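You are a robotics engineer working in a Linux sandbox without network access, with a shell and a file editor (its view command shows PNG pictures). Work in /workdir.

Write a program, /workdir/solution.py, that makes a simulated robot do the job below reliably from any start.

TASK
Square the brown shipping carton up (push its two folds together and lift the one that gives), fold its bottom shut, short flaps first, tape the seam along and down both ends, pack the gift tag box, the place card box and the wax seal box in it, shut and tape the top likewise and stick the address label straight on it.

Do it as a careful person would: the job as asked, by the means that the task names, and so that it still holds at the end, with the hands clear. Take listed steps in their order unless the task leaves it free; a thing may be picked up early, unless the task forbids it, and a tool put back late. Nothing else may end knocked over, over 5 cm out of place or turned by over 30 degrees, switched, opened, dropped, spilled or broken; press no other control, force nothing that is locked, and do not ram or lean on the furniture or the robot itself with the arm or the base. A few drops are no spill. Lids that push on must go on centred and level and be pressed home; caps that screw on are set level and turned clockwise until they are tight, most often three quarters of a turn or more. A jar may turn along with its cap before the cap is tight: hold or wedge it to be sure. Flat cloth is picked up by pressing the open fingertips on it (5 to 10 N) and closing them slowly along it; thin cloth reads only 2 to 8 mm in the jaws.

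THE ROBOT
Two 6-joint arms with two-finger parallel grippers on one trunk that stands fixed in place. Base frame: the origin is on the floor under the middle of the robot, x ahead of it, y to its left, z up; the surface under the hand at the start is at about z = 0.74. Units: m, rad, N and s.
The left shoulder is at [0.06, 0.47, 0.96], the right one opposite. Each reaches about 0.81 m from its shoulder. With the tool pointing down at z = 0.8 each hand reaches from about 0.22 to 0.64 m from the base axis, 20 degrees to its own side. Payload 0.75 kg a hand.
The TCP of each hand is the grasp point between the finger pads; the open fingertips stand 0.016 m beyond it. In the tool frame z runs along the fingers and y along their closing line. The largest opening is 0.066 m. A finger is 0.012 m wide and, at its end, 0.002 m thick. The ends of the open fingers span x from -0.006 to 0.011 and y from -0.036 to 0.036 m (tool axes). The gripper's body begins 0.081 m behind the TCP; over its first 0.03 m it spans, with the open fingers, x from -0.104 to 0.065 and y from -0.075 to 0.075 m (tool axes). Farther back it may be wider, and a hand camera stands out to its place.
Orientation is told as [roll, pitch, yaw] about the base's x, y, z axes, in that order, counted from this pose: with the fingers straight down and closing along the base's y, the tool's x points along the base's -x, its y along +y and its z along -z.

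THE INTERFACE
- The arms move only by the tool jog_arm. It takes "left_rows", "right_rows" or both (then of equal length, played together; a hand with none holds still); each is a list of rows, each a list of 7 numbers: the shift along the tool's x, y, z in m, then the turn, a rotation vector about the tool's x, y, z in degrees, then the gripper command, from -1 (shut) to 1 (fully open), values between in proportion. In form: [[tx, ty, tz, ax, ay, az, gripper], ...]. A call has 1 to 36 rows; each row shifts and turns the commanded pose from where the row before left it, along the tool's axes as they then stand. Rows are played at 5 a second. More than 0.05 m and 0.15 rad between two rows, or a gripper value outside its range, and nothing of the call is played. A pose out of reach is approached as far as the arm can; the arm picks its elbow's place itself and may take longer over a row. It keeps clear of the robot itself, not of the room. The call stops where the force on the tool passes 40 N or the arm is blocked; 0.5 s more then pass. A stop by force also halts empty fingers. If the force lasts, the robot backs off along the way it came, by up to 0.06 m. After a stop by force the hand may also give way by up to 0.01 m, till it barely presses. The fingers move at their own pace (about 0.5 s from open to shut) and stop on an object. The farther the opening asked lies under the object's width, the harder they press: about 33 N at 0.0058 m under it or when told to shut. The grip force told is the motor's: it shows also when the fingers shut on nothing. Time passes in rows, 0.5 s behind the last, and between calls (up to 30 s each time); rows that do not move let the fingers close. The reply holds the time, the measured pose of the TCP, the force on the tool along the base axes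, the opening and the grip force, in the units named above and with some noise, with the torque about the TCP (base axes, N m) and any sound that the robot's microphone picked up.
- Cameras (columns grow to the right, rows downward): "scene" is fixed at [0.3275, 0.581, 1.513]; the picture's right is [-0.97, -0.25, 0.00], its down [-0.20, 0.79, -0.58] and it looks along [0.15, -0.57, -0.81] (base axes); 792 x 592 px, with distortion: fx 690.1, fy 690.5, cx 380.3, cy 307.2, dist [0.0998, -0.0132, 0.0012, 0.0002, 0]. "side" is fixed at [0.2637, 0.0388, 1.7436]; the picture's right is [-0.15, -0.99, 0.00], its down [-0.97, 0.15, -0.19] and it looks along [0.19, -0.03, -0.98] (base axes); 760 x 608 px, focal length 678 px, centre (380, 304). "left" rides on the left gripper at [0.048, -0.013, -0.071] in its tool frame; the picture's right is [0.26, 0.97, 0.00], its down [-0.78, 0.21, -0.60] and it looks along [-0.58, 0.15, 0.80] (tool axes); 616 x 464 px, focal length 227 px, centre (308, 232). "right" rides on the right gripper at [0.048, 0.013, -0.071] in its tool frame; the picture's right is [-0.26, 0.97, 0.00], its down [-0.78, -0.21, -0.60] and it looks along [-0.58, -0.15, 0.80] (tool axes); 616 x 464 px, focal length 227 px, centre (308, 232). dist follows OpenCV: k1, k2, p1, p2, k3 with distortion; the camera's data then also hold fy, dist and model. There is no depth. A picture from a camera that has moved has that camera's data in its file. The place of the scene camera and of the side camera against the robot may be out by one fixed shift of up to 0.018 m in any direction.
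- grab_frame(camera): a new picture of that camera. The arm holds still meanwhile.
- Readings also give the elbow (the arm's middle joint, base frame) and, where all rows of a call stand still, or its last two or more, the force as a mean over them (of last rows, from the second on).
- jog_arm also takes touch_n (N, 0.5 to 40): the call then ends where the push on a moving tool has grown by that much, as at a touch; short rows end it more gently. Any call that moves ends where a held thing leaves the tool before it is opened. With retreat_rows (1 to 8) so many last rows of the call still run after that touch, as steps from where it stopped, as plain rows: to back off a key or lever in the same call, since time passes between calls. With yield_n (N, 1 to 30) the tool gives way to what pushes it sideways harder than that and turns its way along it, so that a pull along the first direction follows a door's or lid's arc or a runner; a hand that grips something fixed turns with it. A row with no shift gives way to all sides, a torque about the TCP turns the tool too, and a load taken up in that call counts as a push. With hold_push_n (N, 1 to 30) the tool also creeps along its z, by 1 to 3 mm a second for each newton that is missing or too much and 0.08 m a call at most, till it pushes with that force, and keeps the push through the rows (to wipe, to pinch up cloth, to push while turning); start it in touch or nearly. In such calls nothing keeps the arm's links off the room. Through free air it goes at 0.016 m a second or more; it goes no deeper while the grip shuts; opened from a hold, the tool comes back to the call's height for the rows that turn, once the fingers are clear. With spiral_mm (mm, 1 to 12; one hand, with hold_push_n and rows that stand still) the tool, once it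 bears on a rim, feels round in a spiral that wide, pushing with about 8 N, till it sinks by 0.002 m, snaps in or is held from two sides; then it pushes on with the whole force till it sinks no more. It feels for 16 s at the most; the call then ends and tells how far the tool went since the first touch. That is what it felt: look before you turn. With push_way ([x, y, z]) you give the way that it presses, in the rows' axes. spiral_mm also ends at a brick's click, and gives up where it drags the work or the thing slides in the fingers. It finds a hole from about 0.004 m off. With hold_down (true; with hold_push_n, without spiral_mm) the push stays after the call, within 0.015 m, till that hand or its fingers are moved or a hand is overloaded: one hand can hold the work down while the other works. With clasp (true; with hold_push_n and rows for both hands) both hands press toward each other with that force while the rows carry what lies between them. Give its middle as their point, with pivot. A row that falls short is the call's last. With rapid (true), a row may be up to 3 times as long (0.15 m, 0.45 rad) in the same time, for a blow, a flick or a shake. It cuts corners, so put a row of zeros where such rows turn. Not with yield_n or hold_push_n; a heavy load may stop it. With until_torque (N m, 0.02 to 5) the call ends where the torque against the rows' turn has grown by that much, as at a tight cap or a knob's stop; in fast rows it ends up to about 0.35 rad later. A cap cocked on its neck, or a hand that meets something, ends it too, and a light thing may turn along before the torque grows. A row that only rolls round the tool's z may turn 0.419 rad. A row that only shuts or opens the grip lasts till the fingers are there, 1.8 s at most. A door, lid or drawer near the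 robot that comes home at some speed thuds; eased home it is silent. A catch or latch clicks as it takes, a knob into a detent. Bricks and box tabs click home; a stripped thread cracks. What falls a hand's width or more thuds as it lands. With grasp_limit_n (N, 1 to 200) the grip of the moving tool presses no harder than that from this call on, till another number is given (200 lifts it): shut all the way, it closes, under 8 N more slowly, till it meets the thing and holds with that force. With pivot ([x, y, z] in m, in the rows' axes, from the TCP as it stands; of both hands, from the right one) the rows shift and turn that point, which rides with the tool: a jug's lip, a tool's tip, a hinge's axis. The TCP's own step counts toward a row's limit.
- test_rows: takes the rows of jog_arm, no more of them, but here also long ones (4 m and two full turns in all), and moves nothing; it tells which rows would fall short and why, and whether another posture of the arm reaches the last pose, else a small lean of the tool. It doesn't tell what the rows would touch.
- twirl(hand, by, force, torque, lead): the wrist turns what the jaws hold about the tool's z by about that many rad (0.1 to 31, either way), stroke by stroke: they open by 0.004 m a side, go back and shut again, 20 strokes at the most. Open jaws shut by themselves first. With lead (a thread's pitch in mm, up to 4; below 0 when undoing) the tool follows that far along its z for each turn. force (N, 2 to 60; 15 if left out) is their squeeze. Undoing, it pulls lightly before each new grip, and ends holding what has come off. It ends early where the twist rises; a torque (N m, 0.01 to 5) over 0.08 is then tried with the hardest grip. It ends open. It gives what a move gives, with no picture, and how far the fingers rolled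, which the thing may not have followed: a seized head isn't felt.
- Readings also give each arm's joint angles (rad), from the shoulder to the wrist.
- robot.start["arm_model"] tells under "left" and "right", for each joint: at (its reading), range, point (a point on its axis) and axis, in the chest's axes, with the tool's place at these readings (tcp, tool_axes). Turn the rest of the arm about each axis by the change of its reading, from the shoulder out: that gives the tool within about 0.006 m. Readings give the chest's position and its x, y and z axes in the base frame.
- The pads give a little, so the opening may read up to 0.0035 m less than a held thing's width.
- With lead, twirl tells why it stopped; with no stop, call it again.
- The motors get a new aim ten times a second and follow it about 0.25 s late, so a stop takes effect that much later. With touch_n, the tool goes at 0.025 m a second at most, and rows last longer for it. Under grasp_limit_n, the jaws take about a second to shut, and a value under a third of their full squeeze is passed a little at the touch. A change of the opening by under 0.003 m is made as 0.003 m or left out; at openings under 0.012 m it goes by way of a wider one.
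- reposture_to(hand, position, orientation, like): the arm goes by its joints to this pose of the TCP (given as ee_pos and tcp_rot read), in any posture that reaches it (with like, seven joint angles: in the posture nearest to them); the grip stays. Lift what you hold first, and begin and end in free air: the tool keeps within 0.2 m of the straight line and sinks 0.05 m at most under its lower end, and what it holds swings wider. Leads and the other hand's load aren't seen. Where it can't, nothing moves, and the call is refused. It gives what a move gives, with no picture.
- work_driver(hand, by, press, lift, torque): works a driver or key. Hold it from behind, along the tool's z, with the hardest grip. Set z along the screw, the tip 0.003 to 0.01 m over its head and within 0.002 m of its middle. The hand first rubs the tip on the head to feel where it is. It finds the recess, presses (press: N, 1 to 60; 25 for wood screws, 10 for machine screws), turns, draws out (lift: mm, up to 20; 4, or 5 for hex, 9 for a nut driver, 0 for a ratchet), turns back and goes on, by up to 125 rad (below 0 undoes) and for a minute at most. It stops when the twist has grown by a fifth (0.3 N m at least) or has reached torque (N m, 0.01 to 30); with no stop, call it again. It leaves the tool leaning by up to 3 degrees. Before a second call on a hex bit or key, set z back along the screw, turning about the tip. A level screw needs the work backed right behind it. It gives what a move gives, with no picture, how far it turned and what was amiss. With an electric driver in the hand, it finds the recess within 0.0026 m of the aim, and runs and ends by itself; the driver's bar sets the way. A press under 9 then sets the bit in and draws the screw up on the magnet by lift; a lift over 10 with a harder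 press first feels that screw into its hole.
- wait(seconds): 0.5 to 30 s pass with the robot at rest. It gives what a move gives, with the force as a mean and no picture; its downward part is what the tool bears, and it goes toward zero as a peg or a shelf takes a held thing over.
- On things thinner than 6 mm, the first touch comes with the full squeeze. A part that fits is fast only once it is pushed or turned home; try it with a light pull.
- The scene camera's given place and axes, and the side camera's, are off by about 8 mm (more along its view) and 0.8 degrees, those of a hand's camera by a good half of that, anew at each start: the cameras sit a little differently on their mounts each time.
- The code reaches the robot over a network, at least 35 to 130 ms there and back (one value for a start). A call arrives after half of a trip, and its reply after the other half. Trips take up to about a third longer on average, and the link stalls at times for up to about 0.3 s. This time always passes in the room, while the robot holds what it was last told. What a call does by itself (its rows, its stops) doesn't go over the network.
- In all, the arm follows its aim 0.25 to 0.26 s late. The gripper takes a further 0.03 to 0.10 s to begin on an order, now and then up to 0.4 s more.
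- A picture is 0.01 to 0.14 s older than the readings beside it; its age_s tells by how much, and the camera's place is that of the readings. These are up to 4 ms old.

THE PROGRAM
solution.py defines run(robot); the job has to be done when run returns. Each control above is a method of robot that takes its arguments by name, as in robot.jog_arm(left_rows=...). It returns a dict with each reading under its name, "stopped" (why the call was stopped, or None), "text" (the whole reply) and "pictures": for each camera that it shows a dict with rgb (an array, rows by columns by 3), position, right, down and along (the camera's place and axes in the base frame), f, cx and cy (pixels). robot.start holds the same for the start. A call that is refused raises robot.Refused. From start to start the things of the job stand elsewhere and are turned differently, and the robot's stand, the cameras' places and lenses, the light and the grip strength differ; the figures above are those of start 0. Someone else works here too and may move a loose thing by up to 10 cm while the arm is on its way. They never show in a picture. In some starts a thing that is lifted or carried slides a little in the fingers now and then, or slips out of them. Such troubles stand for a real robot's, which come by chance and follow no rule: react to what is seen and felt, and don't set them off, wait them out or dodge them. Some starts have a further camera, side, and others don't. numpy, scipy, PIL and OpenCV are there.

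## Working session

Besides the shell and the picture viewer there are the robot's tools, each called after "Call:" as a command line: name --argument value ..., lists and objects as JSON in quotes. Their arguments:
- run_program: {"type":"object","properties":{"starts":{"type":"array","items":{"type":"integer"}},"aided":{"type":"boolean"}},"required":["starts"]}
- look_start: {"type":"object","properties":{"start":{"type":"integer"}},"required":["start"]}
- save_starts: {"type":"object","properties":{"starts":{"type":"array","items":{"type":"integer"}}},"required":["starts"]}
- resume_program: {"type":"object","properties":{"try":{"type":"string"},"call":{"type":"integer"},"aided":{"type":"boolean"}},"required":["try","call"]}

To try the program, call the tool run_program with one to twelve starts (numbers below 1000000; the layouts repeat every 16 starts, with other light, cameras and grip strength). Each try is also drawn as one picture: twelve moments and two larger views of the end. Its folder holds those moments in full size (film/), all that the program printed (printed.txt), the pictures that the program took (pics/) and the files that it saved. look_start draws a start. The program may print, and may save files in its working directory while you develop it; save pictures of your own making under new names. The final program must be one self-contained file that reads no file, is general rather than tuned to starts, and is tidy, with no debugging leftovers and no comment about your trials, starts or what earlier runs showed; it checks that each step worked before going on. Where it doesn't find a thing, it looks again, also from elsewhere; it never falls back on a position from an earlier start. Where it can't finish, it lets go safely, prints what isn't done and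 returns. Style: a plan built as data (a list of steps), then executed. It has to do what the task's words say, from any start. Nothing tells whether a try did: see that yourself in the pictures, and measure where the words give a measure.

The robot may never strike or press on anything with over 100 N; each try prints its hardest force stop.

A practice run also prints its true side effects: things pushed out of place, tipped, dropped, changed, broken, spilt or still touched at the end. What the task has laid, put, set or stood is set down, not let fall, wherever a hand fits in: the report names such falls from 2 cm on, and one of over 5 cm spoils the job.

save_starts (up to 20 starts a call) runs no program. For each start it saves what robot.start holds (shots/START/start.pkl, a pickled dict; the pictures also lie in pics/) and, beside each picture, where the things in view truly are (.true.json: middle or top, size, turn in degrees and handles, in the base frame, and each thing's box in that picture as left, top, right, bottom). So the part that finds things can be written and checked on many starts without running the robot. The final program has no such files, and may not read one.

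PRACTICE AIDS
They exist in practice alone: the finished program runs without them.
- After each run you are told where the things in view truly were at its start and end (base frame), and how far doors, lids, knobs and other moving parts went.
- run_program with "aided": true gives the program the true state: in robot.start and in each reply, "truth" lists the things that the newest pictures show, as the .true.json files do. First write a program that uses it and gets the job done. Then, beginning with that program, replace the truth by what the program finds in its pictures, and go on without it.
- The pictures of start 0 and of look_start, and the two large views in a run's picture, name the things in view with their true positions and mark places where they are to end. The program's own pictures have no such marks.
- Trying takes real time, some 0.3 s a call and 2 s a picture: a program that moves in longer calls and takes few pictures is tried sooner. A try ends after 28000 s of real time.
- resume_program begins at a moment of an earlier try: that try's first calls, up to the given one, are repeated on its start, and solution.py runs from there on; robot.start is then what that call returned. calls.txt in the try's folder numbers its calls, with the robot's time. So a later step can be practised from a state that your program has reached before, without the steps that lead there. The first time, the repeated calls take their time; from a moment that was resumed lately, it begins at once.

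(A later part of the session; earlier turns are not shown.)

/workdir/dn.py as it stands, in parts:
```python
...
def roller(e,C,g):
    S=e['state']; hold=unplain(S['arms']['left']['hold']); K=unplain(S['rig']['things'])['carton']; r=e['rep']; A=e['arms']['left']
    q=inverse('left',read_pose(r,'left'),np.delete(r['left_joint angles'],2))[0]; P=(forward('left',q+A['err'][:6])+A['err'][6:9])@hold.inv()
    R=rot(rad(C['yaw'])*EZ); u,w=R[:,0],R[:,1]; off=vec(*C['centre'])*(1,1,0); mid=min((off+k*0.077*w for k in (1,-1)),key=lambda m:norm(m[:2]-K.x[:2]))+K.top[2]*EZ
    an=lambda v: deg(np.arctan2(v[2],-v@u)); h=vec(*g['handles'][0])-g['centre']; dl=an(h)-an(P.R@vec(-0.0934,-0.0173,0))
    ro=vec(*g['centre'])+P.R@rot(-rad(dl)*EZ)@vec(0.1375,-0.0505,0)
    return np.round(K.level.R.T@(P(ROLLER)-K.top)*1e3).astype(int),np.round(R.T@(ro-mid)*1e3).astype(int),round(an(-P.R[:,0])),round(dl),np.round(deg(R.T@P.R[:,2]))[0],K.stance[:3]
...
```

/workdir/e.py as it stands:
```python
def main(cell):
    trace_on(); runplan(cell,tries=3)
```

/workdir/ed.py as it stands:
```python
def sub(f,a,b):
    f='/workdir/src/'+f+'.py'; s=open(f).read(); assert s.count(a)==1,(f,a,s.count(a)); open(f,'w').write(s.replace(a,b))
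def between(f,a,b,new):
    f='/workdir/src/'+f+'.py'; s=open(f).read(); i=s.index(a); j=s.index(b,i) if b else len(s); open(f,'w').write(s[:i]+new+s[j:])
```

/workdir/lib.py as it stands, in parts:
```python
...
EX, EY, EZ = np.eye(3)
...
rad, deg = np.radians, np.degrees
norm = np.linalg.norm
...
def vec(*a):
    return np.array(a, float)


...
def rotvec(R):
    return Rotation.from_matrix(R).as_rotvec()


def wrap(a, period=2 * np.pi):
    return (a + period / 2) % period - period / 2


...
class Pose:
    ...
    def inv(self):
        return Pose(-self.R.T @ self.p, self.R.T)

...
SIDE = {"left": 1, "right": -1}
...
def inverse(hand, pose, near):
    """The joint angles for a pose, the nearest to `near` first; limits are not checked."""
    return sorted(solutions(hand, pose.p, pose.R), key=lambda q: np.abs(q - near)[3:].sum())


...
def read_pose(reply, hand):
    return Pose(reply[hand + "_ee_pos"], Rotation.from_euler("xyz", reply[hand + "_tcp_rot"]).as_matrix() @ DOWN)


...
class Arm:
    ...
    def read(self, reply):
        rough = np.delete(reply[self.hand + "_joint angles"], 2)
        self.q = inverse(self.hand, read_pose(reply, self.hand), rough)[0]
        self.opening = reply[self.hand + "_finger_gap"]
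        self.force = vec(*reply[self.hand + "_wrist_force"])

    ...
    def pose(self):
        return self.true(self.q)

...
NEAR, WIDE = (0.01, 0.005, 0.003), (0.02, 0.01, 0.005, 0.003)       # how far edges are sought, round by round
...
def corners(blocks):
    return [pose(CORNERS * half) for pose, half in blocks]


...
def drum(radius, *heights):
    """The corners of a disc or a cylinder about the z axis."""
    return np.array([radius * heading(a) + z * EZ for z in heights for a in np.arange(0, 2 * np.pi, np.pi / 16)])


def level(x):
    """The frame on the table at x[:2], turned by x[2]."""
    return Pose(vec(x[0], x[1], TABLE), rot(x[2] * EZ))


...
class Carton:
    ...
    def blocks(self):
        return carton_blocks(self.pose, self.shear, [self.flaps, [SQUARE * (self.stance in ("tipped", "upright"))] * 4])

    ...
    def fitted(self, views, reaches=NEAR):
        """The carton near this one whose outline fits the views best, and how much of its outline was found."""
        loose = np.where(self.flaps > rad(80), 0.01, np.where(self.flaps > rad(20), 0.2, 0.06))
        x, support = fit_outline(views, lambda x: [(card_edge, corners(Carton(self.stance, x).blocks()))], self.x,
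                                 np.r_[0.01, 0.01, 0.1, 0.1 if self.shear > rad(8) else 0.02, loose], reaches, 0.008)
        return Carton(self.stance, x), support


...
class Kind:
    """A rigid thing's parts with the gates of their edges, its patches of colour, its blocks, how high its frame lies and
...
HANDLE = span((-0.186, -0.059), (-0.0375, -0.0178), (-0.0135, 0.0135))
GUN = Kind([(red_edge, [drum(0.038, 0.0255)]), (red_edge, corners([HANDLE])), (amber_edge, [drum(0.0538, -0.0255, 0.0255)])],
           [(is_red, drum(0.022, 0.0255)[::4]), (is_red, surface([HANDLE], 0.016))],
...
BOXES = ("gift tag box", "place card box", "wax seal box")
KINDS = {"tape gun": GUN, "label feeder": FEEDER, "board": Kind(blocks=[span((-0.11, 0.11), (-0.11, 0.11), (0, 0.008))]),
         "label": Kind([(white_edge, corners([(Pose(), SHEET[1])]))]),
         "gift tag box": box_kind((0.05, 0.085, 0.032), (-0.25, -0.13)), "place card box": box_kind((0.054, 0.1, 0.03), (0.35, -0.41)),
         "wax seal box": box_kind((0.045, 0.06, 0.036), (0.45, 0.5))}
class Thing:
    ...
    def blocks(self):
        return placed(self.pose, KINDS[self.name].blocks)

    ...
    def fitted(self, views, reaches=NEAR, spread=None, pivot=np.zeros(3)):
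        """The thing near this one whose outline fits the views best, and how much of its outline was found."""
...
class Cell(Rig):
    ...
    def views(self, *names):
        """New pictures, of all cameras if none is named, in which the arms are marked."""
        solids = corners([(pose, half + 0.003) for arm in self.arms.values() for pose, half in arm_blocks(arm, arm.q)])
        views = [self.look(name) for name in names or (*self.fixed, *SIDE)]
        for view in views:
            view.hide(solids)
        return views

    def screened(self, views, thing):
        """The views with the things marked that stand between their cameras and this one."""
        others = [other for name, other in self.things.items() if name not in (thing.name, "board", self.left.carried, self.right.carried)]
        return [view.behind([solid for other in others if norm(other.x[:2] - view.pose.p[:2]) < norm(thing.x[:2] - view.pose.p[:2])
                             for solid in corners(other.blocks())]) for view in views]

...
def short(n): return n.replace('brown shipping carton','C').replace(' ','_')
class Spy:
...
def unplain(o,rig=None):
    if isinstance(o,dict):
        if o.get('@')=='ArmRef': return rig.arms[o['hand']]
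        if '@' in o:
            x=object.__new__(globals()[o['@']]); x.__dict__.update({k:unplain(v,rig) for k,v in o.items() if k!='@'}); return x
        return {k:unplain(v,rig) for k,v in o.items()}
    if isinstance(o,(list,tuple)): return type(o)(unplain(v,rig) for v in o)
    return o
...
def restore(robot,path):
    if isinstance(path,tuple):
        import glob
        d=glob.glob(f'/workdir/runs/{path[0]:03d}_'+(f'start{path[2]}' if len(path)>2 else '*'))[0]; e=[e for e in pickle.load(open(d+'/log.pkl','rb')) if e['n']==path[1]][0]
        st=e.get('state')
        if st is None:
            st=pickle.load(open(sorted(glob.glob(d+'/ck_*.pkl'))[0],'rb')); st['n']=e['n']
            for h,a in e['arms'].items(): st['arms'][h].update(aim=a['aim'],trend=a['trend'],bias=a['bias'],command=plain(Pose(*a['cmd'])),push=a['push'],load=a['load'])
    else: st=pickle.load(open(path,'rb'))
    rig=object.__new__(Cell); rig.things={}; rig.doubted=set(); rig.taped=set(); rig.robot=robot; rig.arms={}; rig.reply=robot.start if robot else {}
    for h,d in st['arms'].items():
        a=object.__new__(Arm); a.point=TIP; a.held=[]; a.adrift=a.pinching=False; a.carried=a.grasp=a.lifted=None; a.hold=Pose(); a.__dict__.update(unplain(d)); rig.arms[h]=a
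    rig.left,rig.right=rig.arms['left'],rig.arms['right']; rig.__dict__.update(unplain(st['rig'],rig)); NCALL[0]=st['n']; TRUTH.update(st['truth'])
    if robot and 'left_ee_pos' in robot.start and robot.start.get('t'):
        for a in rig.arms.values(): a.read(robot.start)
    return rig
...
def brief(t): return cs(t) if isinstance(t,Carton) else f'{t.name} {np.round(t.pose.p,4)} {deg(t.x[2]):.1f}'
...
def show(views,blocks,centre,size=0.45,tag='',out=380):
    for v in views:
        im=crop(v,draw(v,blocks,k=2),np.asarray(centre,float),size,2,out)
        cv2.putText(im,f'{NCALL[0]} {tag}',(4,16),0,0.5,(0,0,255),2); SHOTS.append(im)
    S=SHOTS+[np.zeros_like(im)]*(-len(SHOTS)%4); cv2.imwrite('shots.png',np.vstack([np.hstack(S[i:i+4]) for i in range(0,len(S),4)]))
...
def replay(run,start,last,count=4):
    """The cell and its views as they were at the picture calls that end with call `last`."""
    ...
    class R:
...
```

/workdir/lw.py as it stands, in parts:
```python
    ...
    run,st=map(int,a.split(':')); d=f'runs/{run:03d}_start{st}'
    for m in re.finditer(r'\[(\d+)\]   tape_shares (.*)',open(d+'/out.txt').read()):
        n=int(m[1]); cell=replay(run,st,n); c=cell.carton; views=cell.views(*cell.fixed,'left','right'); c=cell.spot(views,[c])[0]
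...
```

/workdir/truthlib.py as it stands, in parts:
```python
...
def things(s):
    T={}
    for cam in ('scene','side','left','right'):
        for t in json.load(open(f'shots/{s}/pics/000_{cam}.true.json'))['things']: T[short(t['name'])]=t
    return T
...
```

```bash
cd /workdir; sed -n 1,215p src/d_models.py
```

```text
# ---------------------------------------------------------------- colours

def is_card(f):
    return (f[..., 1] < -0.05) & (f[..., 1] > -0.33) & (f[..., 2] > 0.08) & (f[..., 2] - f[..., 1] > 0.2)


def is_tape(f):
    return (f[..., 2] > 0.42) & (f[..., 1] < -0.12) & (f[..., 2] > -1.25 * f[..., 1])


def is_carton(f):
    return is_card(f) | is_tape(f)


def is_red(f):
    return (f[..., 1] < -0.33) & (f[..., 2] < -0.4 * f[..., 1]) & (f[..., 2] > -0.08)


def is_amber(f):
    return (f[..., 1] < -0.15) & (f[..., 2] > 0.28) & (f[..., 2] > -1.1 * f[..., 1])


def is_dark(f):
    return (f[..., 0] < -0.45) & (np.abs(f[..., 1]) < 0.13) & (f[..., 2] < 0.08) & (f[..., 2] > -0.3)


def is_white(f):
    return (f[..., 0] > -0.3) & (np.abs(f[..., 1]) < 0.1) & (np.abs(f[..., 2]) < 0.12)


def tint(f, hue):
    """How strongly a colour shows that hue: about 1 on it, 0 on grey and on other hues."""
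    along, across = f[..., 1:] @ hue / (hue @ hue), f[..., 1:] @ (hue[::-1] * (1, -1)) / (hue @ hue)
    return np.maximum(0, along - 2 * np.maximum(0, np.abs(across) - 0.12 * along))


def red_edge(inner, outer):
    return is_red(inner) & ~is_red(outer)


def amber_edge(inner, outer):
    return is_amber(inner) & (outer[..., 2] - outer[..., 1] < 0.6 * (inner[..., 2] - inner[..., 1]))


def card_edge(inner, outer):
    return is_carton(inner) & ((outer[..., 2] - outer[..., 1] < 0.16) | ((outer[..., 1] < -0.36) & ~is_tape(outer)))


def dark_edge(inner, outer):
    return is_dark(inner) & ((outer[..., 0] - inner[..., 0] > 0.4) | (np.abs(outer[..., 1]) > 0.2))


def white_edge(inner, outer):
    return is_white(inner) & ((inner[..., 0] - outer[..., 0] > 0.35) | (norm(outer[..., 1:] - inner[..., 1:], axis=-1) > 0.15))


# ---------------------------------------------------------------- fitting models to pictures

CORNERS = np.array([[x, y, z] for x in (-1, 1) for y in (-1, 1) for z in (-1, 1)], float)
NEAR, WIDE = (0.01, 0.005, 0.003), (0.02, 0.01, 0.005, 0.003)       # how far edges are sought, round by round


def span(x, y, z):
    """The block, a pose and half sizes, between so much and so much on each axis."""
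    low, high = np.array([x, y, z], float).T
    return Pose((low + high) / 2), (high - low) / 2


def placed(pose, blocks):
    return [(pose @ p, half) for p, half in blocks]


def corners(blocks):
    return [pose(CORNERS * half) for pose, half in blocks]


def surface(blocks, step):
    """Points spread over the middle planes of flat blocks."""
    def spread(half):
        return np.linspace(-half + 0.003, half - 0.003, max(2, round(2 * half / step)))

    return np.vstack([pose(table_grid(spread(half[0]), spread(half[1]), 0).reshape(-1, 3)) for pose, half in blocks])


def drum(radius, *heights):
    """The corners of a disc or a cylinder about the z axis."""
    return np.array([radius * heading(a) + z * EZ for z in heights for a in np.arange(0, 2 * np.pi, np.pi / 16)])


def level(x):
    """The frame on the table at x[:2], turned by x[2]."""
    return Pose(vec(x[0], x[1], TABLE), rot(x[2] * EZ))


def outline(view, solids, step):
    """Points on the outline that convex solids show together. Each lies between two of their corners, counted through
    all solids: returns these, how far between them, and the place and the outward normal in the picture."""
    mask, ends, parts, first = view.hidden.copy(), [np.zeros((0, 2), int)], [np.zeros(0)], 0
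    for solid in solids:
        if view.depth(solid).min() > 0.005:
            hull = view.cover(solid, mask)
            hull = np.r_[hull, hull[0]]
            way = np.r_[0, np.cumsum(norm(np.diff(solid[hull], axis=0), axis=1))]
            edge, part = np.divmod(np.interp(np.arange(step / 2, way[-1], step), way, np.arange(len(hull))), 1)
            ends.append(first + np.column_stack([hull[edge.astype(int)], hull[edge.astype(int) + 1]]))
            parts.append(part)
        first += len(solid)
    ends, parts, points = np.vstack(ends), np.concatenate(parts)[:, None], np.vstack(solids)
    a, b = points[ends[:, 0]], points[ends[:, 1]]
    uv = view.project(a + parts * (b - a))
    along = view.project(a + (parts + 0.01) * (b - a)) - uv
    n = along[:, ::-1] * (1, -1) / (norm(along, axis=1, keepdims=True) + 1e-12)
    free = view.inside(uv, 4) & (view.sample(uv + 2 * n, mask) + view.sample(uv + 4 * n, mask) + view.sample(uv - 3 * n, view.hidden) == 0)
    return ends[free], parts[free], uv[free], n[free]


def edge_marks(view, uv, n, reach, gate):
    """Which of these edge points are found in the picture, and where. gate(inner, outer) tells an edge by its colours."""
    d, f, seen = view.profile(uv, n, reach + 2.5, view.stack)
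    seen &= view.sample(uv[:, None] + d[None, :, None] * n[:, None], view.hidden) == 0
    good = gate(f[:, :-10, :3], f[:, 10:, :3]) & seen[:, :-10] & seen[:, 10:]
    slope = norm(f[:, 6:-4, 3:] - f[:, 4:-6, 3:], axis=-1)
    off, height = peak(d[5:-5], slope * good / (1 + (d[5:-5] / (1.5 * reach)) ** 2))
    return height > 4, uv + off[:, None] * n


def fit_outline(views, model, x0, spread, reaches, step):
    """Fits model(x), a list of (gate, convex solids), to the views. Returns x and the share of its outline that was found."""
    x, spread, marks = np.array(x0, float), np.asarray(spread) + 1e-6, []

    def misses(x):
        points = [np.vstack(solids) for _, solids in model(x)]
        return np.concatenate([((view.project(points[k][ends[:, 0]] * (1 - parts) + points[k][ends[:, 1]] * parts) - uv) * n).sum(1) / px
                               for view, k, ends, parts, uv, n, px in marks])

    for reach in reaches:
        marks, offered = [], 8
        for k, (gate, solids) in enumerate(model(x)):
            for view in views:
                ends, parts, uv, n = outline(view, solids, step)
                if len(ends):
                    px = float(np.clip(round(reach * view.f[0] / np.median(view.depth(np.vstack(solids)[ends[:, 0]]))), 2, 30))
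                    found, uv = edge_marks(view, uv, n, px, gate)
                    marks.append((view, k, ends[found], parts[found], uv[found], n[found], max(0.6, px / 5)))
                    offered += len(ends)
        if sum(len(mark[2]) for mark in marks) < 8:
            return np.array(x0, float), 0.0
        x = x0 + least_squares(lambda y: np.r_[0.6 * soften(misses(x0 + y * spread)), y], (x - x0) / spread, max_nfev=15).x * spread
    return x, np.sum(np.abs(misses(x)) < 1.5) / offered


def agreement(views, test, points):
    """For each point, the mean over the views of: 1 where its colour passes the test, 0 where it is unseen, else -0.3."""
    total = 0
    for view in views:
        if test not in view.maps:
            view.maps[test] = cv2.GaussianBlur(np.float32((1.3 * test(view.stack[..., :3]) - 0.3) * (view.hidden == 0)), (0, 0), 1.5)
        uv = view.project(points)
        total = total + view.sample(uv, view.maps[test]) * view.inside(uv) * (view.depth(points) > 0.02)
    return total / len(views)


def coverage(views, test, solids):
    """By how many square metres the colours that pass the test outweigh the others where the solids show."""
    total = 0.0
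    for view in views:
        shown = view.behind(solids).hidden > view.hidden
        total += (2.0 * test(view.stack[shown][:, :3]) - 1).sum() * (view.depth(np.vstack(solids)).mean() / view.f[0]) ** 2
    return total


def search(views, patches, places, yaws):
    """For each yaw, the score and the place and yaw near it at which patches, [(colour test, points)], fall best on their colours."""
    def best(places, yaw):
        scores = np.mean([agreement(views, test, places[:, None] + points @ rot(yaw * EZ).T).mean(1) for test, points in patches], 0)
        return scores.max(), np.r_[places[scores.argmax(), :2], yaw]

    for score, x in sorted((best(places, yaw) for yaw in yaws), key=lambda found: -found[0])[:6]:
        for size in (1, 0.5, 0.25):
            shifts = np.arange(-2, 3) * 0.008 * size
            near = table_grid(x[0] + shifts, x[1] + shifts, TABLE).reshape(-1, 3)
            score, x = max((best(near, x[2] + k * rad(6) * size) for k in (0, -1, 1)), key=lambda found: found[0])
        yield score, x


def find(views, guesses, places):
    """Looks for a thing, in any of the guessed states, at these places. Returns the best fit and its support."""
    found = [(score, guess.at(x)) for guess in guesses for score, x in search(views, guess.patches(), places, guess.yaws)]
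    return max((thing.fitted(views, WIDE) for _, thing in sorted(found, key=lambda f: -f[0])[:6]), key=lambda fit: fit[1])


# ---------------------------------------------------------------- the carton

LENGTH, WIDTH, HEIGHT, CARD, FLAP = 0.21, 0.15, 0.091, 0.0035, 0.076
END, SQUARE = LENGTH / 2 + CARD, np.pi / 2


def carton_blocks(pose, shear, flaps):
    """The carton's walls and flaps. Its frame lies in the middle of the first wall's inner face: x toward the second
    wall, y along the creases, z into the carton. shear is 90 degrees when square; flaps[end][wall] is 0 for a flap in
    line with its wall and 90 degrees for a shut one."""
    side = WIDTH * vec(np.cos(shear), 0, np.sin(shear))
    creases = [-LENGTH / 2 * EX, LENGTH / 2 * EX, LENGTH / 2 * EX + side, -LENGTH / 2 * EX + side]
    blocks = []
    for k in range(4):
        a, b = creases[k], creases[(k + 1) % 4]
        x = unit(b - a)
        z = vec(-x[2], 0, x[0])
        wall = pose @ Pose((a + b) / 2 - CARD / 2 * z, np.column_stack([x, EY, z]))
        wide, high = (LENGTH / 2, HEIGHT / 2) if k % 2 == 0 else (WIDTH / 2, HEIGHT / 2 - 0.004)
        blocks.append((wall, vec(wide, high, CARD / 2)))
        for end, sign in enumerate((-1, 1)):
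            flap = wall @ Pose(sign * high * EY, rot(sign * flaps[end][k] * EX)) @ Pose(sign * FLAP / 2 * EY)
            blocks.append((flap, vec(wide - (0.002 if k % 2 == 0 else 0.005), FLAP / 2, CARD / 2)))
    return blocks
```

```bash
cd /workdir; sed -n 262,292p src/d_models.py; sed -n 312,340p src/d_models.py; cat > t1.py <<'E'
from lib import *
for st,n in ((99,159),(100,173),(104,178),(109,206)):
    cell=replay(86,st,n); V=cell.views(); g=cell.things['tape gun']; V=cell.screened(V,g)
    f,s=g.fitted(V,WIDE)
    print(st,[v.name for v in V],round(s,2),brief(g),brief(f),[round(g.fitted([v],WIDE)[1],2) for v in V])
    for v in V:
        v.rgb=np.where(v.hidden[...,None]>0,v.rgb//2+np.uint8([0,0,100]),v.rgb)
    show(V[:2],g.blocks(),g.pose.p,0.4,f'{st}')
E
python3 t1.py
```

```text
        """The carton near this one whose outline fits the views best, and how much of its outline was found."""
        loose = np.where(self.flaps > rad(80), 0.01, np.where(self.flaps > rad(20), 0.2, 0.06))
        x, support = fit_outline(views, lambda x: [(card_edge, corners(Carton(self.stance, x).blocks()))], self.x,
                                 np.r_[0.01, 0.01, 0.1, 0.1 if self.shear > rad(8) else 0.02, loose], reaches, 0.008)
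        return Carton(self.stance, x), support


# ---------------------------------------------------------------- the other things

class Kind:
    """A rigid thing's parts with the gates of their edges, its patches of colour, its blocks, how high its frame lies and
    how surely so, the turns at which it is sought, its width in the fingers and its mass."""

    def __init__(self, parts=(), patches=(), blocks=(), height=0.0, loose=0.001, yaws=range(-180, 180, 20), width=0.0, mass=0.0):
        self.parts, self.patches, self.blocks, self.height, self.loose = parts, patches, list(blocks), height, loose
        self.yaws, self.width, self.mass = rad(yaws), width, mass


def box_kind(size, hue):
    def is_tinted(f):
        return tint(f, vec(*hue)) > 0.4

    def tinted_edge(inner, outer):
        return tint(inner, vec(*hue)) > 0.2 + 1.5 * tint(outer, vec(*hue))

    block = (Pose(), vec(*size) / 2)
    filling = np.vstack([surface([(Pose(z * EZ), block[1] - 0.003)], 0.012) for z in (-0.008, 0.008)])
    return Kind([(tinted_edge, corners([block]))], [(is_tinted, filling)], [block], size[2] / 2 + 0.005, 0.004,
                range(-90, 90, 30), size[0] - 0.002, 0.05)


         "wax seal box": box_kind((0.045, 0.06, 0.036), (0.45, 0.5))}


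class Thing:
    """A thing of a kind at a pose."""

    def __init__(self, name, pose=Pose()):
        self.name, self.pose = name, pose
        self.x = np.r_[pose.p[:2], np.arctan2(pose.R[1, 0], pose.R[0, 0])]
        self.level, self.yaws = level(self.x), self.x[2] + KINDS[name].yaws

    def at(self, x):
        return Thing(self.name, level(x) + KINDS[self.name].height * EZ)

    def blocks(self):
        return placed(self.pose, KINDS[self.name].blocks)

    def patches(self):
        return [(test, points + KINDS[self.name].height * EZ) for test, points in KINDS[self.name].patches]

    def fitted(self, views, reaches=NEAR, spread=None, pivot=np.zeros(3)):
        """The thing near this one whose outline fits the views best, and how much of its outline was found."""
        def moved(x):
            return self.pose @ Pose(x[:3] + pivot, rot(x[3:])) @ Pose(-pivot)

        kind = KINDS[self.name]
        x, support = fit_outline(views, lambda x: [(gate, [moved(x)(solid) for solid in solids]) for gate, solids in kind.parts],
                                 np.zeros(6), (0.01, 0.01, kind.loose, 0, 0, 0.2) if spread is None else spread, reaches, 0.005)
        return Thing(self.name, moved(x)), support
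99 ['scene', 'left', 'right'] 0.19 tape gun [0.5874 0.3813 0.7679] -90.6 tape gun [0.5895 0.3763 0.7672] -89.6 [0.0, np.float64(0.21), 0.0]
100 ['scene', 'left', 'right'] 0.4 tape gun [0.5546 0.3843 0.7692] -86.6 tape gun [0.5568 0.3839 0.7672] -86.2 [np.float64(0.55), np.float64(0.18), 0.0]
104 ['scene', 'left', 'right'] 0.29 tape gun [0.5147 0.2396 0.7691] -88.1 tape gun [0.5124 0.2387 0.7715] -88.4 [np.float64(0.75), np.float64(0.25), 0.0]
109 ['scene', 'left', 'right'] 0.49 tape gun [0.6004 0.3291 0.768 ] -92.0 tape gun [0.6005 0.3287 0.7679] -91.8 [np.float64(0.75), np.float64(0.15), 0.0]
```

View /workdir/shots.png

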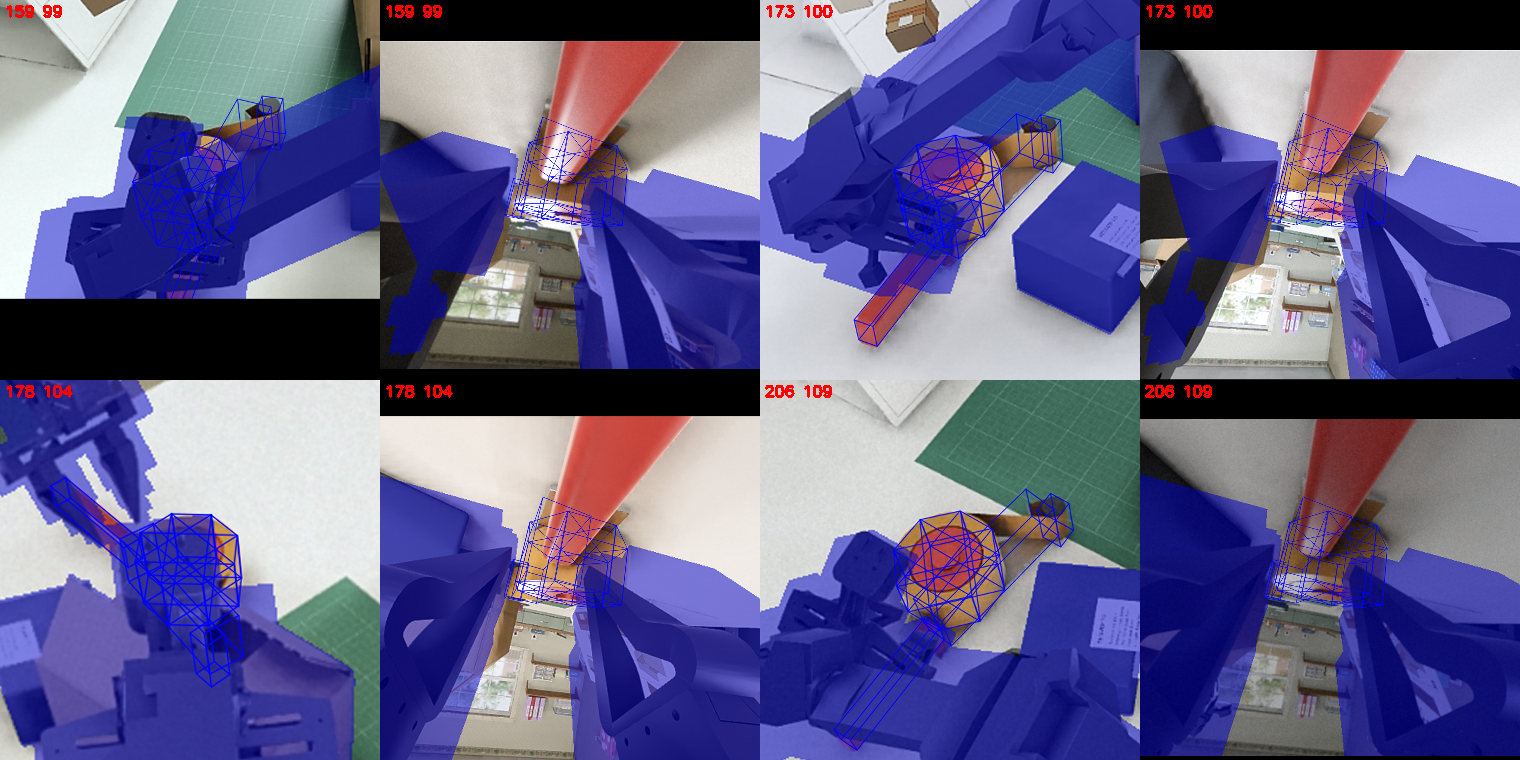

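```bash
cd /workdir; python3 - <<'E'
from ed import *
sub('d_models','''GUN = Kind([(red_edge, [drum(0.038, 0.0255)]), (red_edge, corners([HANDLE])),''','''HANDLE_PIECES = [(HANDLE[0] + k * HANDLE[1] * EX, HANDLE[1] / (5, 1, 1)) for k in (-0.8, -0.4, 0, 0.4, 0.8)]
GUN = Kind([(red_edge, [drum(0.038, 0.0255)]), (red_edge, corners(HANDLE_PIECES)),''')
E
./mk e.py; cat > t1.py <<'E'
from lib import *
import glob,re,lib
def old(f):
    K=KINDS['tape gun']; p=K.parts; K.parts=[p[0],(red_edge,corners([HANDLE])),p[2]]; r=f(); K.parts=p; return r
for d in sorted(glob.glob('runs/08[26]_start*')):
    run,st=map(int,re.findall(r'\d+',d)); L={e['n']:e for e in pickle.load(open(d+'/log.pkl','rb'))}
    ns=[int(m[1]) for m in re.finditer(r'\[(\d+)\]   spot tape gun',open(d+'/out.txt').read())]; done=0
    for n in ns:
        A=L[n]['arms']['left']; q=inverse('left',read_pose(L[n]['rep'],'left'),np.delete(L[n]['rep']['left_joint angles'],2))[0] if 'left_ee_pos' in L[n]['rep'] else None
        try: cell=replay(run,st,n)
        except Exception as e: continue
        if 'tape gun' not in cell.things or cell.left.pose.p[2]>0.85 or done>=2: continue
        done+=1; cell.fixed.pop('side',None)
        V=cell.views(); g=cell.things['tape gun']; V=cell.screened(V,g); f,s=g.fitted(V,WIDE); fo,so=old(lambda:g.fitted(V,WIDE)); fl,sl=g.fitted([V[1]],WIDE)
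        D=lambda f:'%3d %3d %4.1f'%(*(g.pose.inv()(f.pose.p)[:2]*1e3),deg(wrap(f.x[2]-g.x[2])))
        print(run,st,n,'old %.2f'%so,D(fo),'| new %.2f'%s,D(f),'| left %.2f'%sl,D(fl))
E
OMP_NUM_THREADS=1 python3 t1.py
```

```text
82 33 189 old 0.59   0   0 -0.1 | new 0.57   0   0 -0.4 | left 0.34   2  -1 -3.1
82 38 165 old 0.47  -1   0  0.3 | new 0.56   0  -1  1.0 | left 0.45   1  -2 -0.1
82 38 243 old 0.42   1  -3  0.2 | new 0.57   3  -2 -0.4 | left 0.57   3  -2 -0.4
82 40 187 old 0.29   1   2  1.7 | new 0.36   4   5 -0.4 | left 0.42   4   5 -0.4
82 40 458 old 0.56   0   0  0.2 | new 0.47   0   0 -3.9 | left 0.41   4   5 -0.7
82 41 187 old 0.57  -1  16 13.3 | new 0.55  -1  16 13.2 | left 0.36   1  17 12.9
82 41 205 old 0.61   0   0 -0.4 | new 0.58   0   0 -1.5 | left 0.54   3   1 -0.7
82 44 165 old 0.39  -1  -2 -0.6 | new 0.46   1   2 -0.1 | left 0.36   4   2 -0.2
82 44 243 old 0.40   0   0  0.2 | new 0.46   3   2 -0.0 | left 0.44   4   1 -0.8
82 46 172 old 0.40   0   0  1.3 | new 0.41   0   0 -0.9 | left 0.32   8   0 -0.4
82 46 420 old 0.37  -4   9  5.6 | new 0.39  -5   8  5.7 | left 0.30  -2   9  6.3
82 47 187 old 0.30  -4  -5 -5.5 | new 0.37  -4  -2 -4.6 | left 0.33  -1  -2 -4.0
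82 47 268 old 0.26   0  -2 -1.1 | new 0.33  -1  -2 -0.7 | left 0.29   0   0  0.4
82 52 187 old 0.57   1   0 -0.3 | new 0.60   0   0 -0.3 | left 0.54   0   0 -0.7
82 52 458 old 0.50   0   0 -1.4 | new 0.53   0   0  0.0 | left 0.38   0   0 -0.2
86 100 173 old 0.40   0   2  0.4 | new 0.47  -1   0  0.4 | left 0.31   0   0  0.8
86 100 192 old 0.40   0   0 -0.1 | new 0.42  -1  -1  0.0 | left 0.33   1   0  0.7
86 101 165 old 0.56   1   0 -0.3 | new 0.61   1   0 -0.1 | left 0.39   2   0  0.0
86 101 238 old 0.58   1   0 -0.2 | new 0.63   2   0 -0.0 | left 0.45   2   0  0.1
86 102 149 old 0.48   0   0 -0.3 | new 0.46   0   0  1.2 | left 0.23   3  -3 -0.2
86 102 225 old 0.49   0   0 -0.3 | new 0.46   0   0  1.4 | left 0.27   4  -3 -0.2
86 103 149 old 0.49   0   0 -1.8 | new 0.55   0   0 -0.5 | left 0.39   4   0 -0.3
86 103 222 old 0.54   0   0 -1.7 | new 0.62   0   0 -0.7 | left 0.49   4   0 -0.3
86 104 178 old 0.29   0  -2 -0.3 | new 0.26   0  -1 -3.7 | left 0.46   5   4 -0.3
86 104 193 old 0.49   1  -1 -0.5 | new 0.38   1  -1 -4.2 | left 0.49   4   5 -0.2
86 106 160 old 0.56   1  -1 -0.4 | new 0.51   1  -1 -0.8 | left 0.32   5   2  0.2
86 106 233 old 0.61   1  -1 -0.2 | new 0.53   1  -1 -0.8 | left 0.48   4   0 -1.5
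86 108 149 old 0.58   0   0 -1.3 | new 0.60   0   0 -1.0 | left 0.51   2   0 -0.0
86 108 223 old 0.64   0   0 -0.1 | new 0.64   0   0 -0.5 | left 0.59   2   0 -0.2
86 109 206 old 0.49   0   0  0.3 | new 0.55   0   0  0.6 | left 0.33   0   0  0.5
86 109 221 old 0.48   0   0  0.2 | new 0.54   0   0  0.7 | left 0.33   0   0  0.5
86 96 149 old 0.55   0   0  1.5 | new 0.52   0   0 -1.7 | left 0.54   3   3 -0.0
86 96 223 old 0.56   0   0  0.8 | new 0.55   0   0 -1.0 | left 0.55   3   2  0.7
86 97 175 old 0.48  -1  -4 -1.1 | new 0.39  -1   3  1.3 | left 0.31   1  -1 -3.8
86 97 433 old 0.48 -16  -3 -2.2 | new 0.37 -12   0 -1.2 | left 0.36 -10   1 -1.4
86 98 170 old 0.56   0   0 -0.2 | new 0.54   1   0 -0.5 | left 0.28   3   0 -1.4
86 98 395 old 0.58  -6   7  2.8 | new 0.56  -6   7  2.3 | left 0.28  -2   9  1.7
86 99 159 old 0.19   4   2  0.9 | new 0.28   3   1  0.6 | left 0.28   2   2  0.7
86 99 174 old 0.17   4   1 -3.0 | new 0.27   3   1  0.5 | left 0.27   2   1  0.5
```

```bash
cd /workdir; cat > t2.py <<'E'
from lib import *
import glob,re
for d in sorted(glob.glob('runs/07[3-9]_start*')+glob.glob('runs/08[0-6]_start*')):
    try: L=pickle.load(open(d+'/log.pkl','rb'))
    except Exception: continue
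    prev={}; ph=None
    for e in L:
        r=e['rep']; T={short(t['name']):vec(*t['centre']) for t in r.get('truth',[]) if 'flap' not in t['name'] and 'wall' not in t['name'] and 'inside' not in t['name'] and 'address' not in t['name']}
        H=[vec(*r[h+'_ee_pos']) for h in SIDE] if 'left_ee_pos' in r else ph
        for k,p in T.items():
            if k in prev and norm(p-prev[k][0])>0.012 and abs(p[2]-prev[k][0][2])<0.002 and ph:
                d0=[norm(h-prev[k][0]) for h in prev[k][2]]; d1=[norm(h-prev[k][0]) for h in H]
                if min(d0)>(0.2 if k=='C' else 0.075): print(d[5:],prev[k][1],e['n'],'t',r.get('t'),k,np.round((p-prev[k][0])[:2]*1e3),'before',np.round(d0,2),'after',np.round(d1,2))
            prev[k]=(p,e['n'],H)
        ph=H
E
python3 t2.py
```

```text
073_start12 392 393 t 574.4 gift_tag_box [55. -2.] before [0.2 0.1] after [0.19 0.12]
073_start12 392 393 t 574.4 place_card_box [53. -2.] before [0.13 0.18] after [0.11 0.19]
073_start12 392 393 t 574.4 wax_seal_box [54. -3.] before [0.16 0.13] after [0.15 0.14]
073_start15 399 400 t 611.2 gift_tag_box [53. -3.] before [0.19 0.13] after [0.2  0.11]
073_start15 399 400 t 611.2 place_card_box [63. -2.] before [0.12 0.2 ] after [0.14 0.19]
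073_start15 399 400 t 611.2 wax_seal_box [59. -3.] before [0.14 0.16] after [0.16 0.14]
081_start22 173 174 t 247.0 C [-43. -45.] before [0.36 0.29] after [0.45 0.29]
081_start22 249 250 t 351.0 C [-29. -42.] before [0.37 0.52] after [0.45 0.52]
081_start22 325 326 t 451.7 C [-38. -41.] before [0.36 0.52] after [0.45 0.53]
081_start24 168 169 t 246.7 C [-15. -16.] before [0.37 0.3 ] after [0.36 0.3 ]
081_start25 519 520 t 706.6 gift_tag_box [88. -1.] before [0.2  0.14] after [0.21 0.12]
081_start25 519 520 t 706.6 place_card_box [87. -2.] before [0.12 0.2 ] after [0.15 0.2 ]
081_start25 519 520 t 706.6 wax_seal_box [87. -1.] before [0.15 0.17] after [0.17 0.15]
081_start25 550 551 t 752.6 gift_tag_box [12. 11.] before [0.21 0.1 ] after [0.21 0.1 ]
081_start25 550 551 t 752.6 place_card_box [15. 11.] before [0.13 0.18] after [0.13 0.18]
081_start25 550 551 t 752.6 wax_seal_box [14. 11.] before [0.16 0.13] after [0.16 0.13]
081_start28 398 399 t 568.0 gift_tag_box [78. 97.] before [0.2 0.1] after [0.24 0.16]
081_start28 398 399 t 568.0 place_card_box [28. 85.] before [0.13 0.18] after [0.15 0.15]
081_start28 398 399 t 568.0 wax_seal_box [51. 97.] before [0.16 0.13] after [0.2  0.13]
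081_start30 404 405 t 573.2 gift_tag_box [75.  9.] before [0.18 0.12] after [0.19 0.09]
081_start30 404 405 t 573.2 place_card_box [67.  8.] before [0.11 0.19] after [0.13 0.17]
081_start30 404 405 t 573.2 wax_seal_box [71.  9.] before [0.14 0.15] after [0.15 0.12]
081_start31 421 422 t 602.8 gift_tag_box [65. 44.] before [0.19 0.13] after [0.23 0.1 ]
081_start31 421 422 t 602.8 place_card_box [45. 38.] before [0.12 0.19] after [0.15 0.16]
081_start31 421 422 t 602.8 wax_seal_box [55. 44.] before [0.15 0.16] after [0.18 0.12]
082_start40 436 437 t 633.1 gift_tag_box [62. 77.] before [0.21 0.13] after [0.25 0.15]
082_start40 436 437 t 633.1 place_card_box [104. 101.] before [0.14 0.21] after [0.17 0.22]
082_start40 436 437 t 633.1 wax_seal_box [86. 83.] before [0.18 0.16] after [0.2  0.17]
082_start41 414 415 t 589.6 place_card_box [-10.  -9.] before [0.15 0.22] after [0.15 0.22]
082_start41 414 415 t 589.6 wax_seal_box [-8. -9.] before [0.18 0.18] after [0.18 0.18]
082_start41 466 467 t 674.4 gift_tag_box [85.  1.] before [0.2  0.14] after [0.21 0.12]
082_start41 466 467 t 674.4 place_card_box [85.  1.] before [0.12 0.2 ] after [0.15 0.2 ]
082_start41 466 467 t 674.4 wax_seal_box [85.  1.] before [0.15 0.17] after [0.17 0.15]
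082_start41 497 498 t 721.1 place_card_box [13.  8.] before [0.13 0.18] after [0.13 0.18]
082_start41 497 498 t 721.1 wax_seal_box [11.  7.] before [0.17 0.13] after [0.16 0.13]
082_start44 492 493 t 699.5 gift_tag_box [ 66. 114.] before [0.2 0.1] after [0.27 0.16]
082_start44 492 493 t 699.5 place_card_box [ 16. 101.] before [0.13 0.18] after [0.17 0.14]
082_start44 492 493 t 699.5 wax_seal_box [ 41. 113.] before [0.17 0.13] after [0.22 0.13]
082_start46 403 404 t 614.9 gift_tag_box [76. 30.] before [0.19 0.13] after [0.21 0.09]
082_start46 403 404 t 614.9 place_card_box [66. 27.] before [0.11 0.19] after [0.14 0.16]
082_start46 403 404 t 614.9 wax_seal_box [70. 28.] before [0.14 0.16] after [0.17 0.11]
082_start47 510 511 t 744.2 gift_tag_box [39. 22.] before [0.19 0.13] after [0.21 0.1 ]
082_start47 510 511 t 744.2 wax_seal_box [41. 23.] before [0.15 0.16] after [0.16 0.13]
082_start47 488 543 t None place_card_box [44. 23.] before [0.16 0.19] after [0.44 0.17]
082_start52 436 437 t 626.0 wax_seal_box [85. 58.] before [0.14 0.16] after [0.18 0.14]
086_start101 461 462 t 727.9 gift_tag_box [102. 105.] before [0.2  0.11] after [0.25 0.19]
086_start101 461 462 t 727.9 place_card_box [42. 92.] before [0.12 0.19] after [0.15 0.18]
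086_start101 461 462 t 727.9 wax_seal_box [ 72. 105.] before [0.16 0.14] after [0.2  0.17]
086_start101 500 501 t 780.9 gift_tag_box [26.  4.] before [0.51 0.18] after [0.51 0.15]
086_start101 500 501 t 780.9 place_card_box [41. 10.] before [0.44 0.16] after [0.44 0.13]
086_start101 500 501 t 780.9 wax_seal_box [34.  6.] before [0.47 0.16] after [0.47 0.13]
086_start101 497 503 t None C [37.  1.] before [0.35 0.44] after [0.46 0.12]
086_start106 451 452 t 740.8 gift_tag_box [44. 24.] before [0.19 0.13] after [0.21 0.1 ]
086_start106 451 452 t 740.8 place_card_box [45. 24.] before [0.12 0.19] after [0.14 0.16]
086_start106 451 452 t 740.8 wax_seal_box [44. 23.] before [0.15 0.16] after [0.16 0.13]
086_start97 304 305 t 525.4 gift_tag_box [-10. -14.] before [0.21 0.15] after [0.2  0.16]
086_start97 370 371 t 621.5 gift_tag_box [-37.  81.] before [0.21 0.15] after [0.28 0.16]
086_start97 370 371 t 621.5 place_card_box [14. 93.] before [0.14 0.22] after [0.19 0.16]
086_start97 370 371 t 621.5 wax_seal_box [-10.  80.] before [0.17 0.18] after [0.23 0.15]
086_start97 418 419 t 709.5 gift_tag_box [ 32. -15.] before [0.18 0.13] after [0.17 0.13]
086_start97 418 419 t 709.5 place_card_box [ -9. -22.] before [0.12 0.2 ] after [0.11 0.22]
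086_start97 418 419 t 709.5 wax_seal_box [ 11. -13.] before [0.14 0.17] after [0.13 0.17]
086_start98 380 381 t 641.3 gift_tag_box [23. 94.] before [0.2 0.1] after [0.26 0.13]
086_start98 380 381 t 641.3 place_card_box [ 2. 88.] before [0.13 0.18] after [0.16 0.12]
086_start98 380 381 t 641.3 wax_seal_box [12. 94.] before [0.16 0.13] after [0.21 0.1 ]
```

```bash
cd /workdir; cat > t2.py <<'E'
from lib import *
import glob,re
for d in sorted(glob.glob('runs/08[26]_start*')):
    L=pickle.load(open(d+'/log.pkl','rb')); was=None; g=None; gaps=[]
    for e in L:
        r=e['rep']; T={short(t['name']):t for t in r.get('truth',[])}; g=T.get('red_tape_gun',g); A=e['state']['arms']['left']
        if A['carried']=='tape gun':
            if not was: g0=gp; gaps=[]
            if 'left_finger_gap' in r: gaps.append(r['left_finger_gap'])
            hold=unplain(A['hold']); grasp=unplain(A['grasp']); lifted=unplain(A['lifted'])
        elif was: pend=3
        elif 'pend' in dir() and pend:
            pend-=1
            if not pend: print(d[5:],e['n'],'hold',np.round(deg(rotvec(hold.R@grasp.R.T))),np.round((hold.p-grasp.p)*1e3),'lean',np.round(deg(rotvec(lifted.R@level([0,0,rad(g0['yaw'])]).R.T))),'gaps',gaps[0],gaps[-5:],'moved',np.round((vec(*g['centre'])-g0['centre'])[:2]*1e3),g['yaw']-g0['yaw'])
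        was=A['carried']=='tape gun'
        if not was and e['name']=='grab_frame': gp=g
E
python3 t2.py | cut -c1-190
```

```text
082_start33 245 hold [0. 2. 1.] [-4.  0.  2.] lean [ 10. -18.  -0.] gaps 0.0218 [0.0222, 0.0222, 0.0222, 0.0222, 0.0218] moved [ 2. -2.] -7.0
082_start38 221 hold [-2.  3.  7.] [-5. -1.  3.] lean [0. 0. 0.] gaps 0.0219 [0.0227, 0.0227, 0.0227, 0.0227, 0.0219] moved [4. 8.] 6.0
082_start38 299 hold [-2.  5.  7.] [-5. -2.  3.] lean [-0. -0. -0.] gaps 0.022 [0.0227, 0.0227, 0.0227, 0.0227, 0.0219] moved [5. 7.] 6.0
082_start38 377 hold [-2.  6.  6.] [-7. -1.  1.] lean [-0. -0. -0.] gaps 0.022 [0.0227, 0.0227, 0.0227, 0.0227, 0.022] moved [4. 6.] 4.0
082_start40 243 hold [-0.  1.  6.] [ 1. -2. -1.] lean [ 0.  0. -0.] gaps 0.0221 [0.0222, 0.0222, 0.0222, 0.0222, 0.0221] moved [-3.  2.] 3.0
082_start40 516 hold [-0.  1.  5.] [ 1. -2. -1.] lean [ 0. -0. -0.] gaps 0.0221 [0.0221, 0.0221, 0.0221, 0.0221, 0.0221] moved [-4.  2.] 2.0
082_start40 595 hold [0. 0. 5.] [ 1. -1.  1.] lean [ 0.  0. -1.] gaps 0.0219 [0.0221, 0.0221, 0.0221, 0.0221, 0.0221] moved [-2.  2.] 1.0
082_start41 262 hold [-1.  7.  4.] [ 0.  1. -0.] lean [ 0.  0. -0.] gaps 0.0217 [0.022, 0.022, 0.022, 0.022, 0.022] moved [0. 1.] 2.0
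082_start41 570 hold [0. 2. 3.] [1. 1. 1.] lean [-0.  0.  0.] gaps 0.022 [0.022, 0.022, 0.022, 0.022, 0.022] moved [1. 0.] 2.0
082_start44 221 hold [-1.  2.  8.] [-2.  0.  0.] lean [ 0.  0. -1.] gaps 0.022 [0.0224, 0.0224, 0.0224, 0.0227, 0.022] moved [5. 1.] 6.0
082_start44 302 hold [-0. -2.  3.] [-7.  1.  9.] lean [ 0.  0. -0.] gaps 0.0217 [0.0217, 0.0217, 0.0217, 0.0217, 0.0217] moved [ 5. -1.] 1.0
082_start44 564 hold [-1.  2. 10.] [-1. -0.  6.] lean [ 0.  0. -1.] gaps 0.022 [0.0224, 0.0224, 0.0224, 0.0224, 0.0217] moved [-1. -1.] 7.0
082_start46 228 hold [1. 1. 8.] [-3.  0.  3.] lean [ 0.  0. -0.] gaps 0.0218 [0.0226, 0.0226, 0.0226, 0.0226, 0.0218] moved [5. 6.] 6.0
082_start46 478 hold [ 1. 13.  1.] [1. 1. 2.] lean [ 0.  0. -1.] gaps 0.0218 [0.0218, 0.0218, 0.0218, 0.0218, 0.0218] moved [0. 0.] 0.0
082_start46 555 hold [1. 1. 7.] [-2.  0.  4.] lean [ 0.  0. -0.] gaps 0.0218 [0.0226, 0.0226, 0.0226, 0.0226, 0.0218] moved [1. 4.] 7.0
082_start46 633 hold [0. 4. 5.] [-3.  1.  4.] lean [ 0.  0. -0.] gaps 0.0218 [0.0221, 0.0221, 0.0221, 0.0221, 0.0218] moved [2. 0.] 4.0
082_start47 246 hold [0. 1. 3.] [-6. -2.  2.] lean [-0.  0. -1.] gaps 0.0216 [0.0219, 0.0219, 0.0219, 0.0219, 0.0219] moved [2. 1.] 1.0
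082_start47 324 hold [ 0. -0.  4.] [-2. -2.  4.] lean [-0. -0. -0.] gaps 0.0216 [0.0219, 0.0219, 0.0219, 0.0219, 0.0219] moved [2. 3.] 2.0
082_start47 584 hold [ 0. -1.  4.] [-7. -2.  6.] lean [ 0.  0. -0.] gaps 0.0216 [0.0216, 0.0216, 0.0216, 0.0216, 0.0219] moved [3. 1.] 2.0
082_start52 243 hold [0. 0. 0.] [0. 0. 0.] lean [-0. -0. -0.] gaps 0.0218 [0.0218, 0.0218, 0.0218, 0.0218, 0.0218] moved [ 1. -3.] -3.0
082_start52 512 hold [0. 0. 0.] [0. 0. 0.] lean [-0. -0. -0.] gaps 0.0217 [0.0218, 0.0218, 0.0218, 0.0218, 0.0217] moved [ 0. -4.] -1.0
086_start101 218 hold [-2.  4. 10.] [-0. -1. -0.] lean [ 0.  0. -1.] gaps 0.0219 [0.0226, 0.0226, 0.0226, 0.0226, 0.0219] moved [7. 4.] 9.0
086_start101 291 hold [-2.  5. 11.] [-2. -1. -2.] lean [ 0.  0. -1.] gaps 0.0219 [0.0226, 0.0226, 0.0226, 0.0228, 0.0219] moved [10.  2.] 9.0Traceback (most recent call last):
  File "/workdir/t2.py", line 14, in <module>
    if not pend: print(d[5:],e['n'],'hold',np.round(deg(rotvec(hold.R@grasp.R.T))),np.round((hold.p-grasp.p)*1e3),'lean',np.round(deg(rotvec(lifted.R@level([0,0,rad(g0['yaw'])]).R.T))),'gaps',gaps[0],gaps[-5:],'moved',np.round((vec(*g['centre'])-g0['centre'])[:2]*1e3),g['yaw']-g0['yaw'])
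                                                                                                                                                                                                ~~~~^^^
IndexError: list index out of range
```

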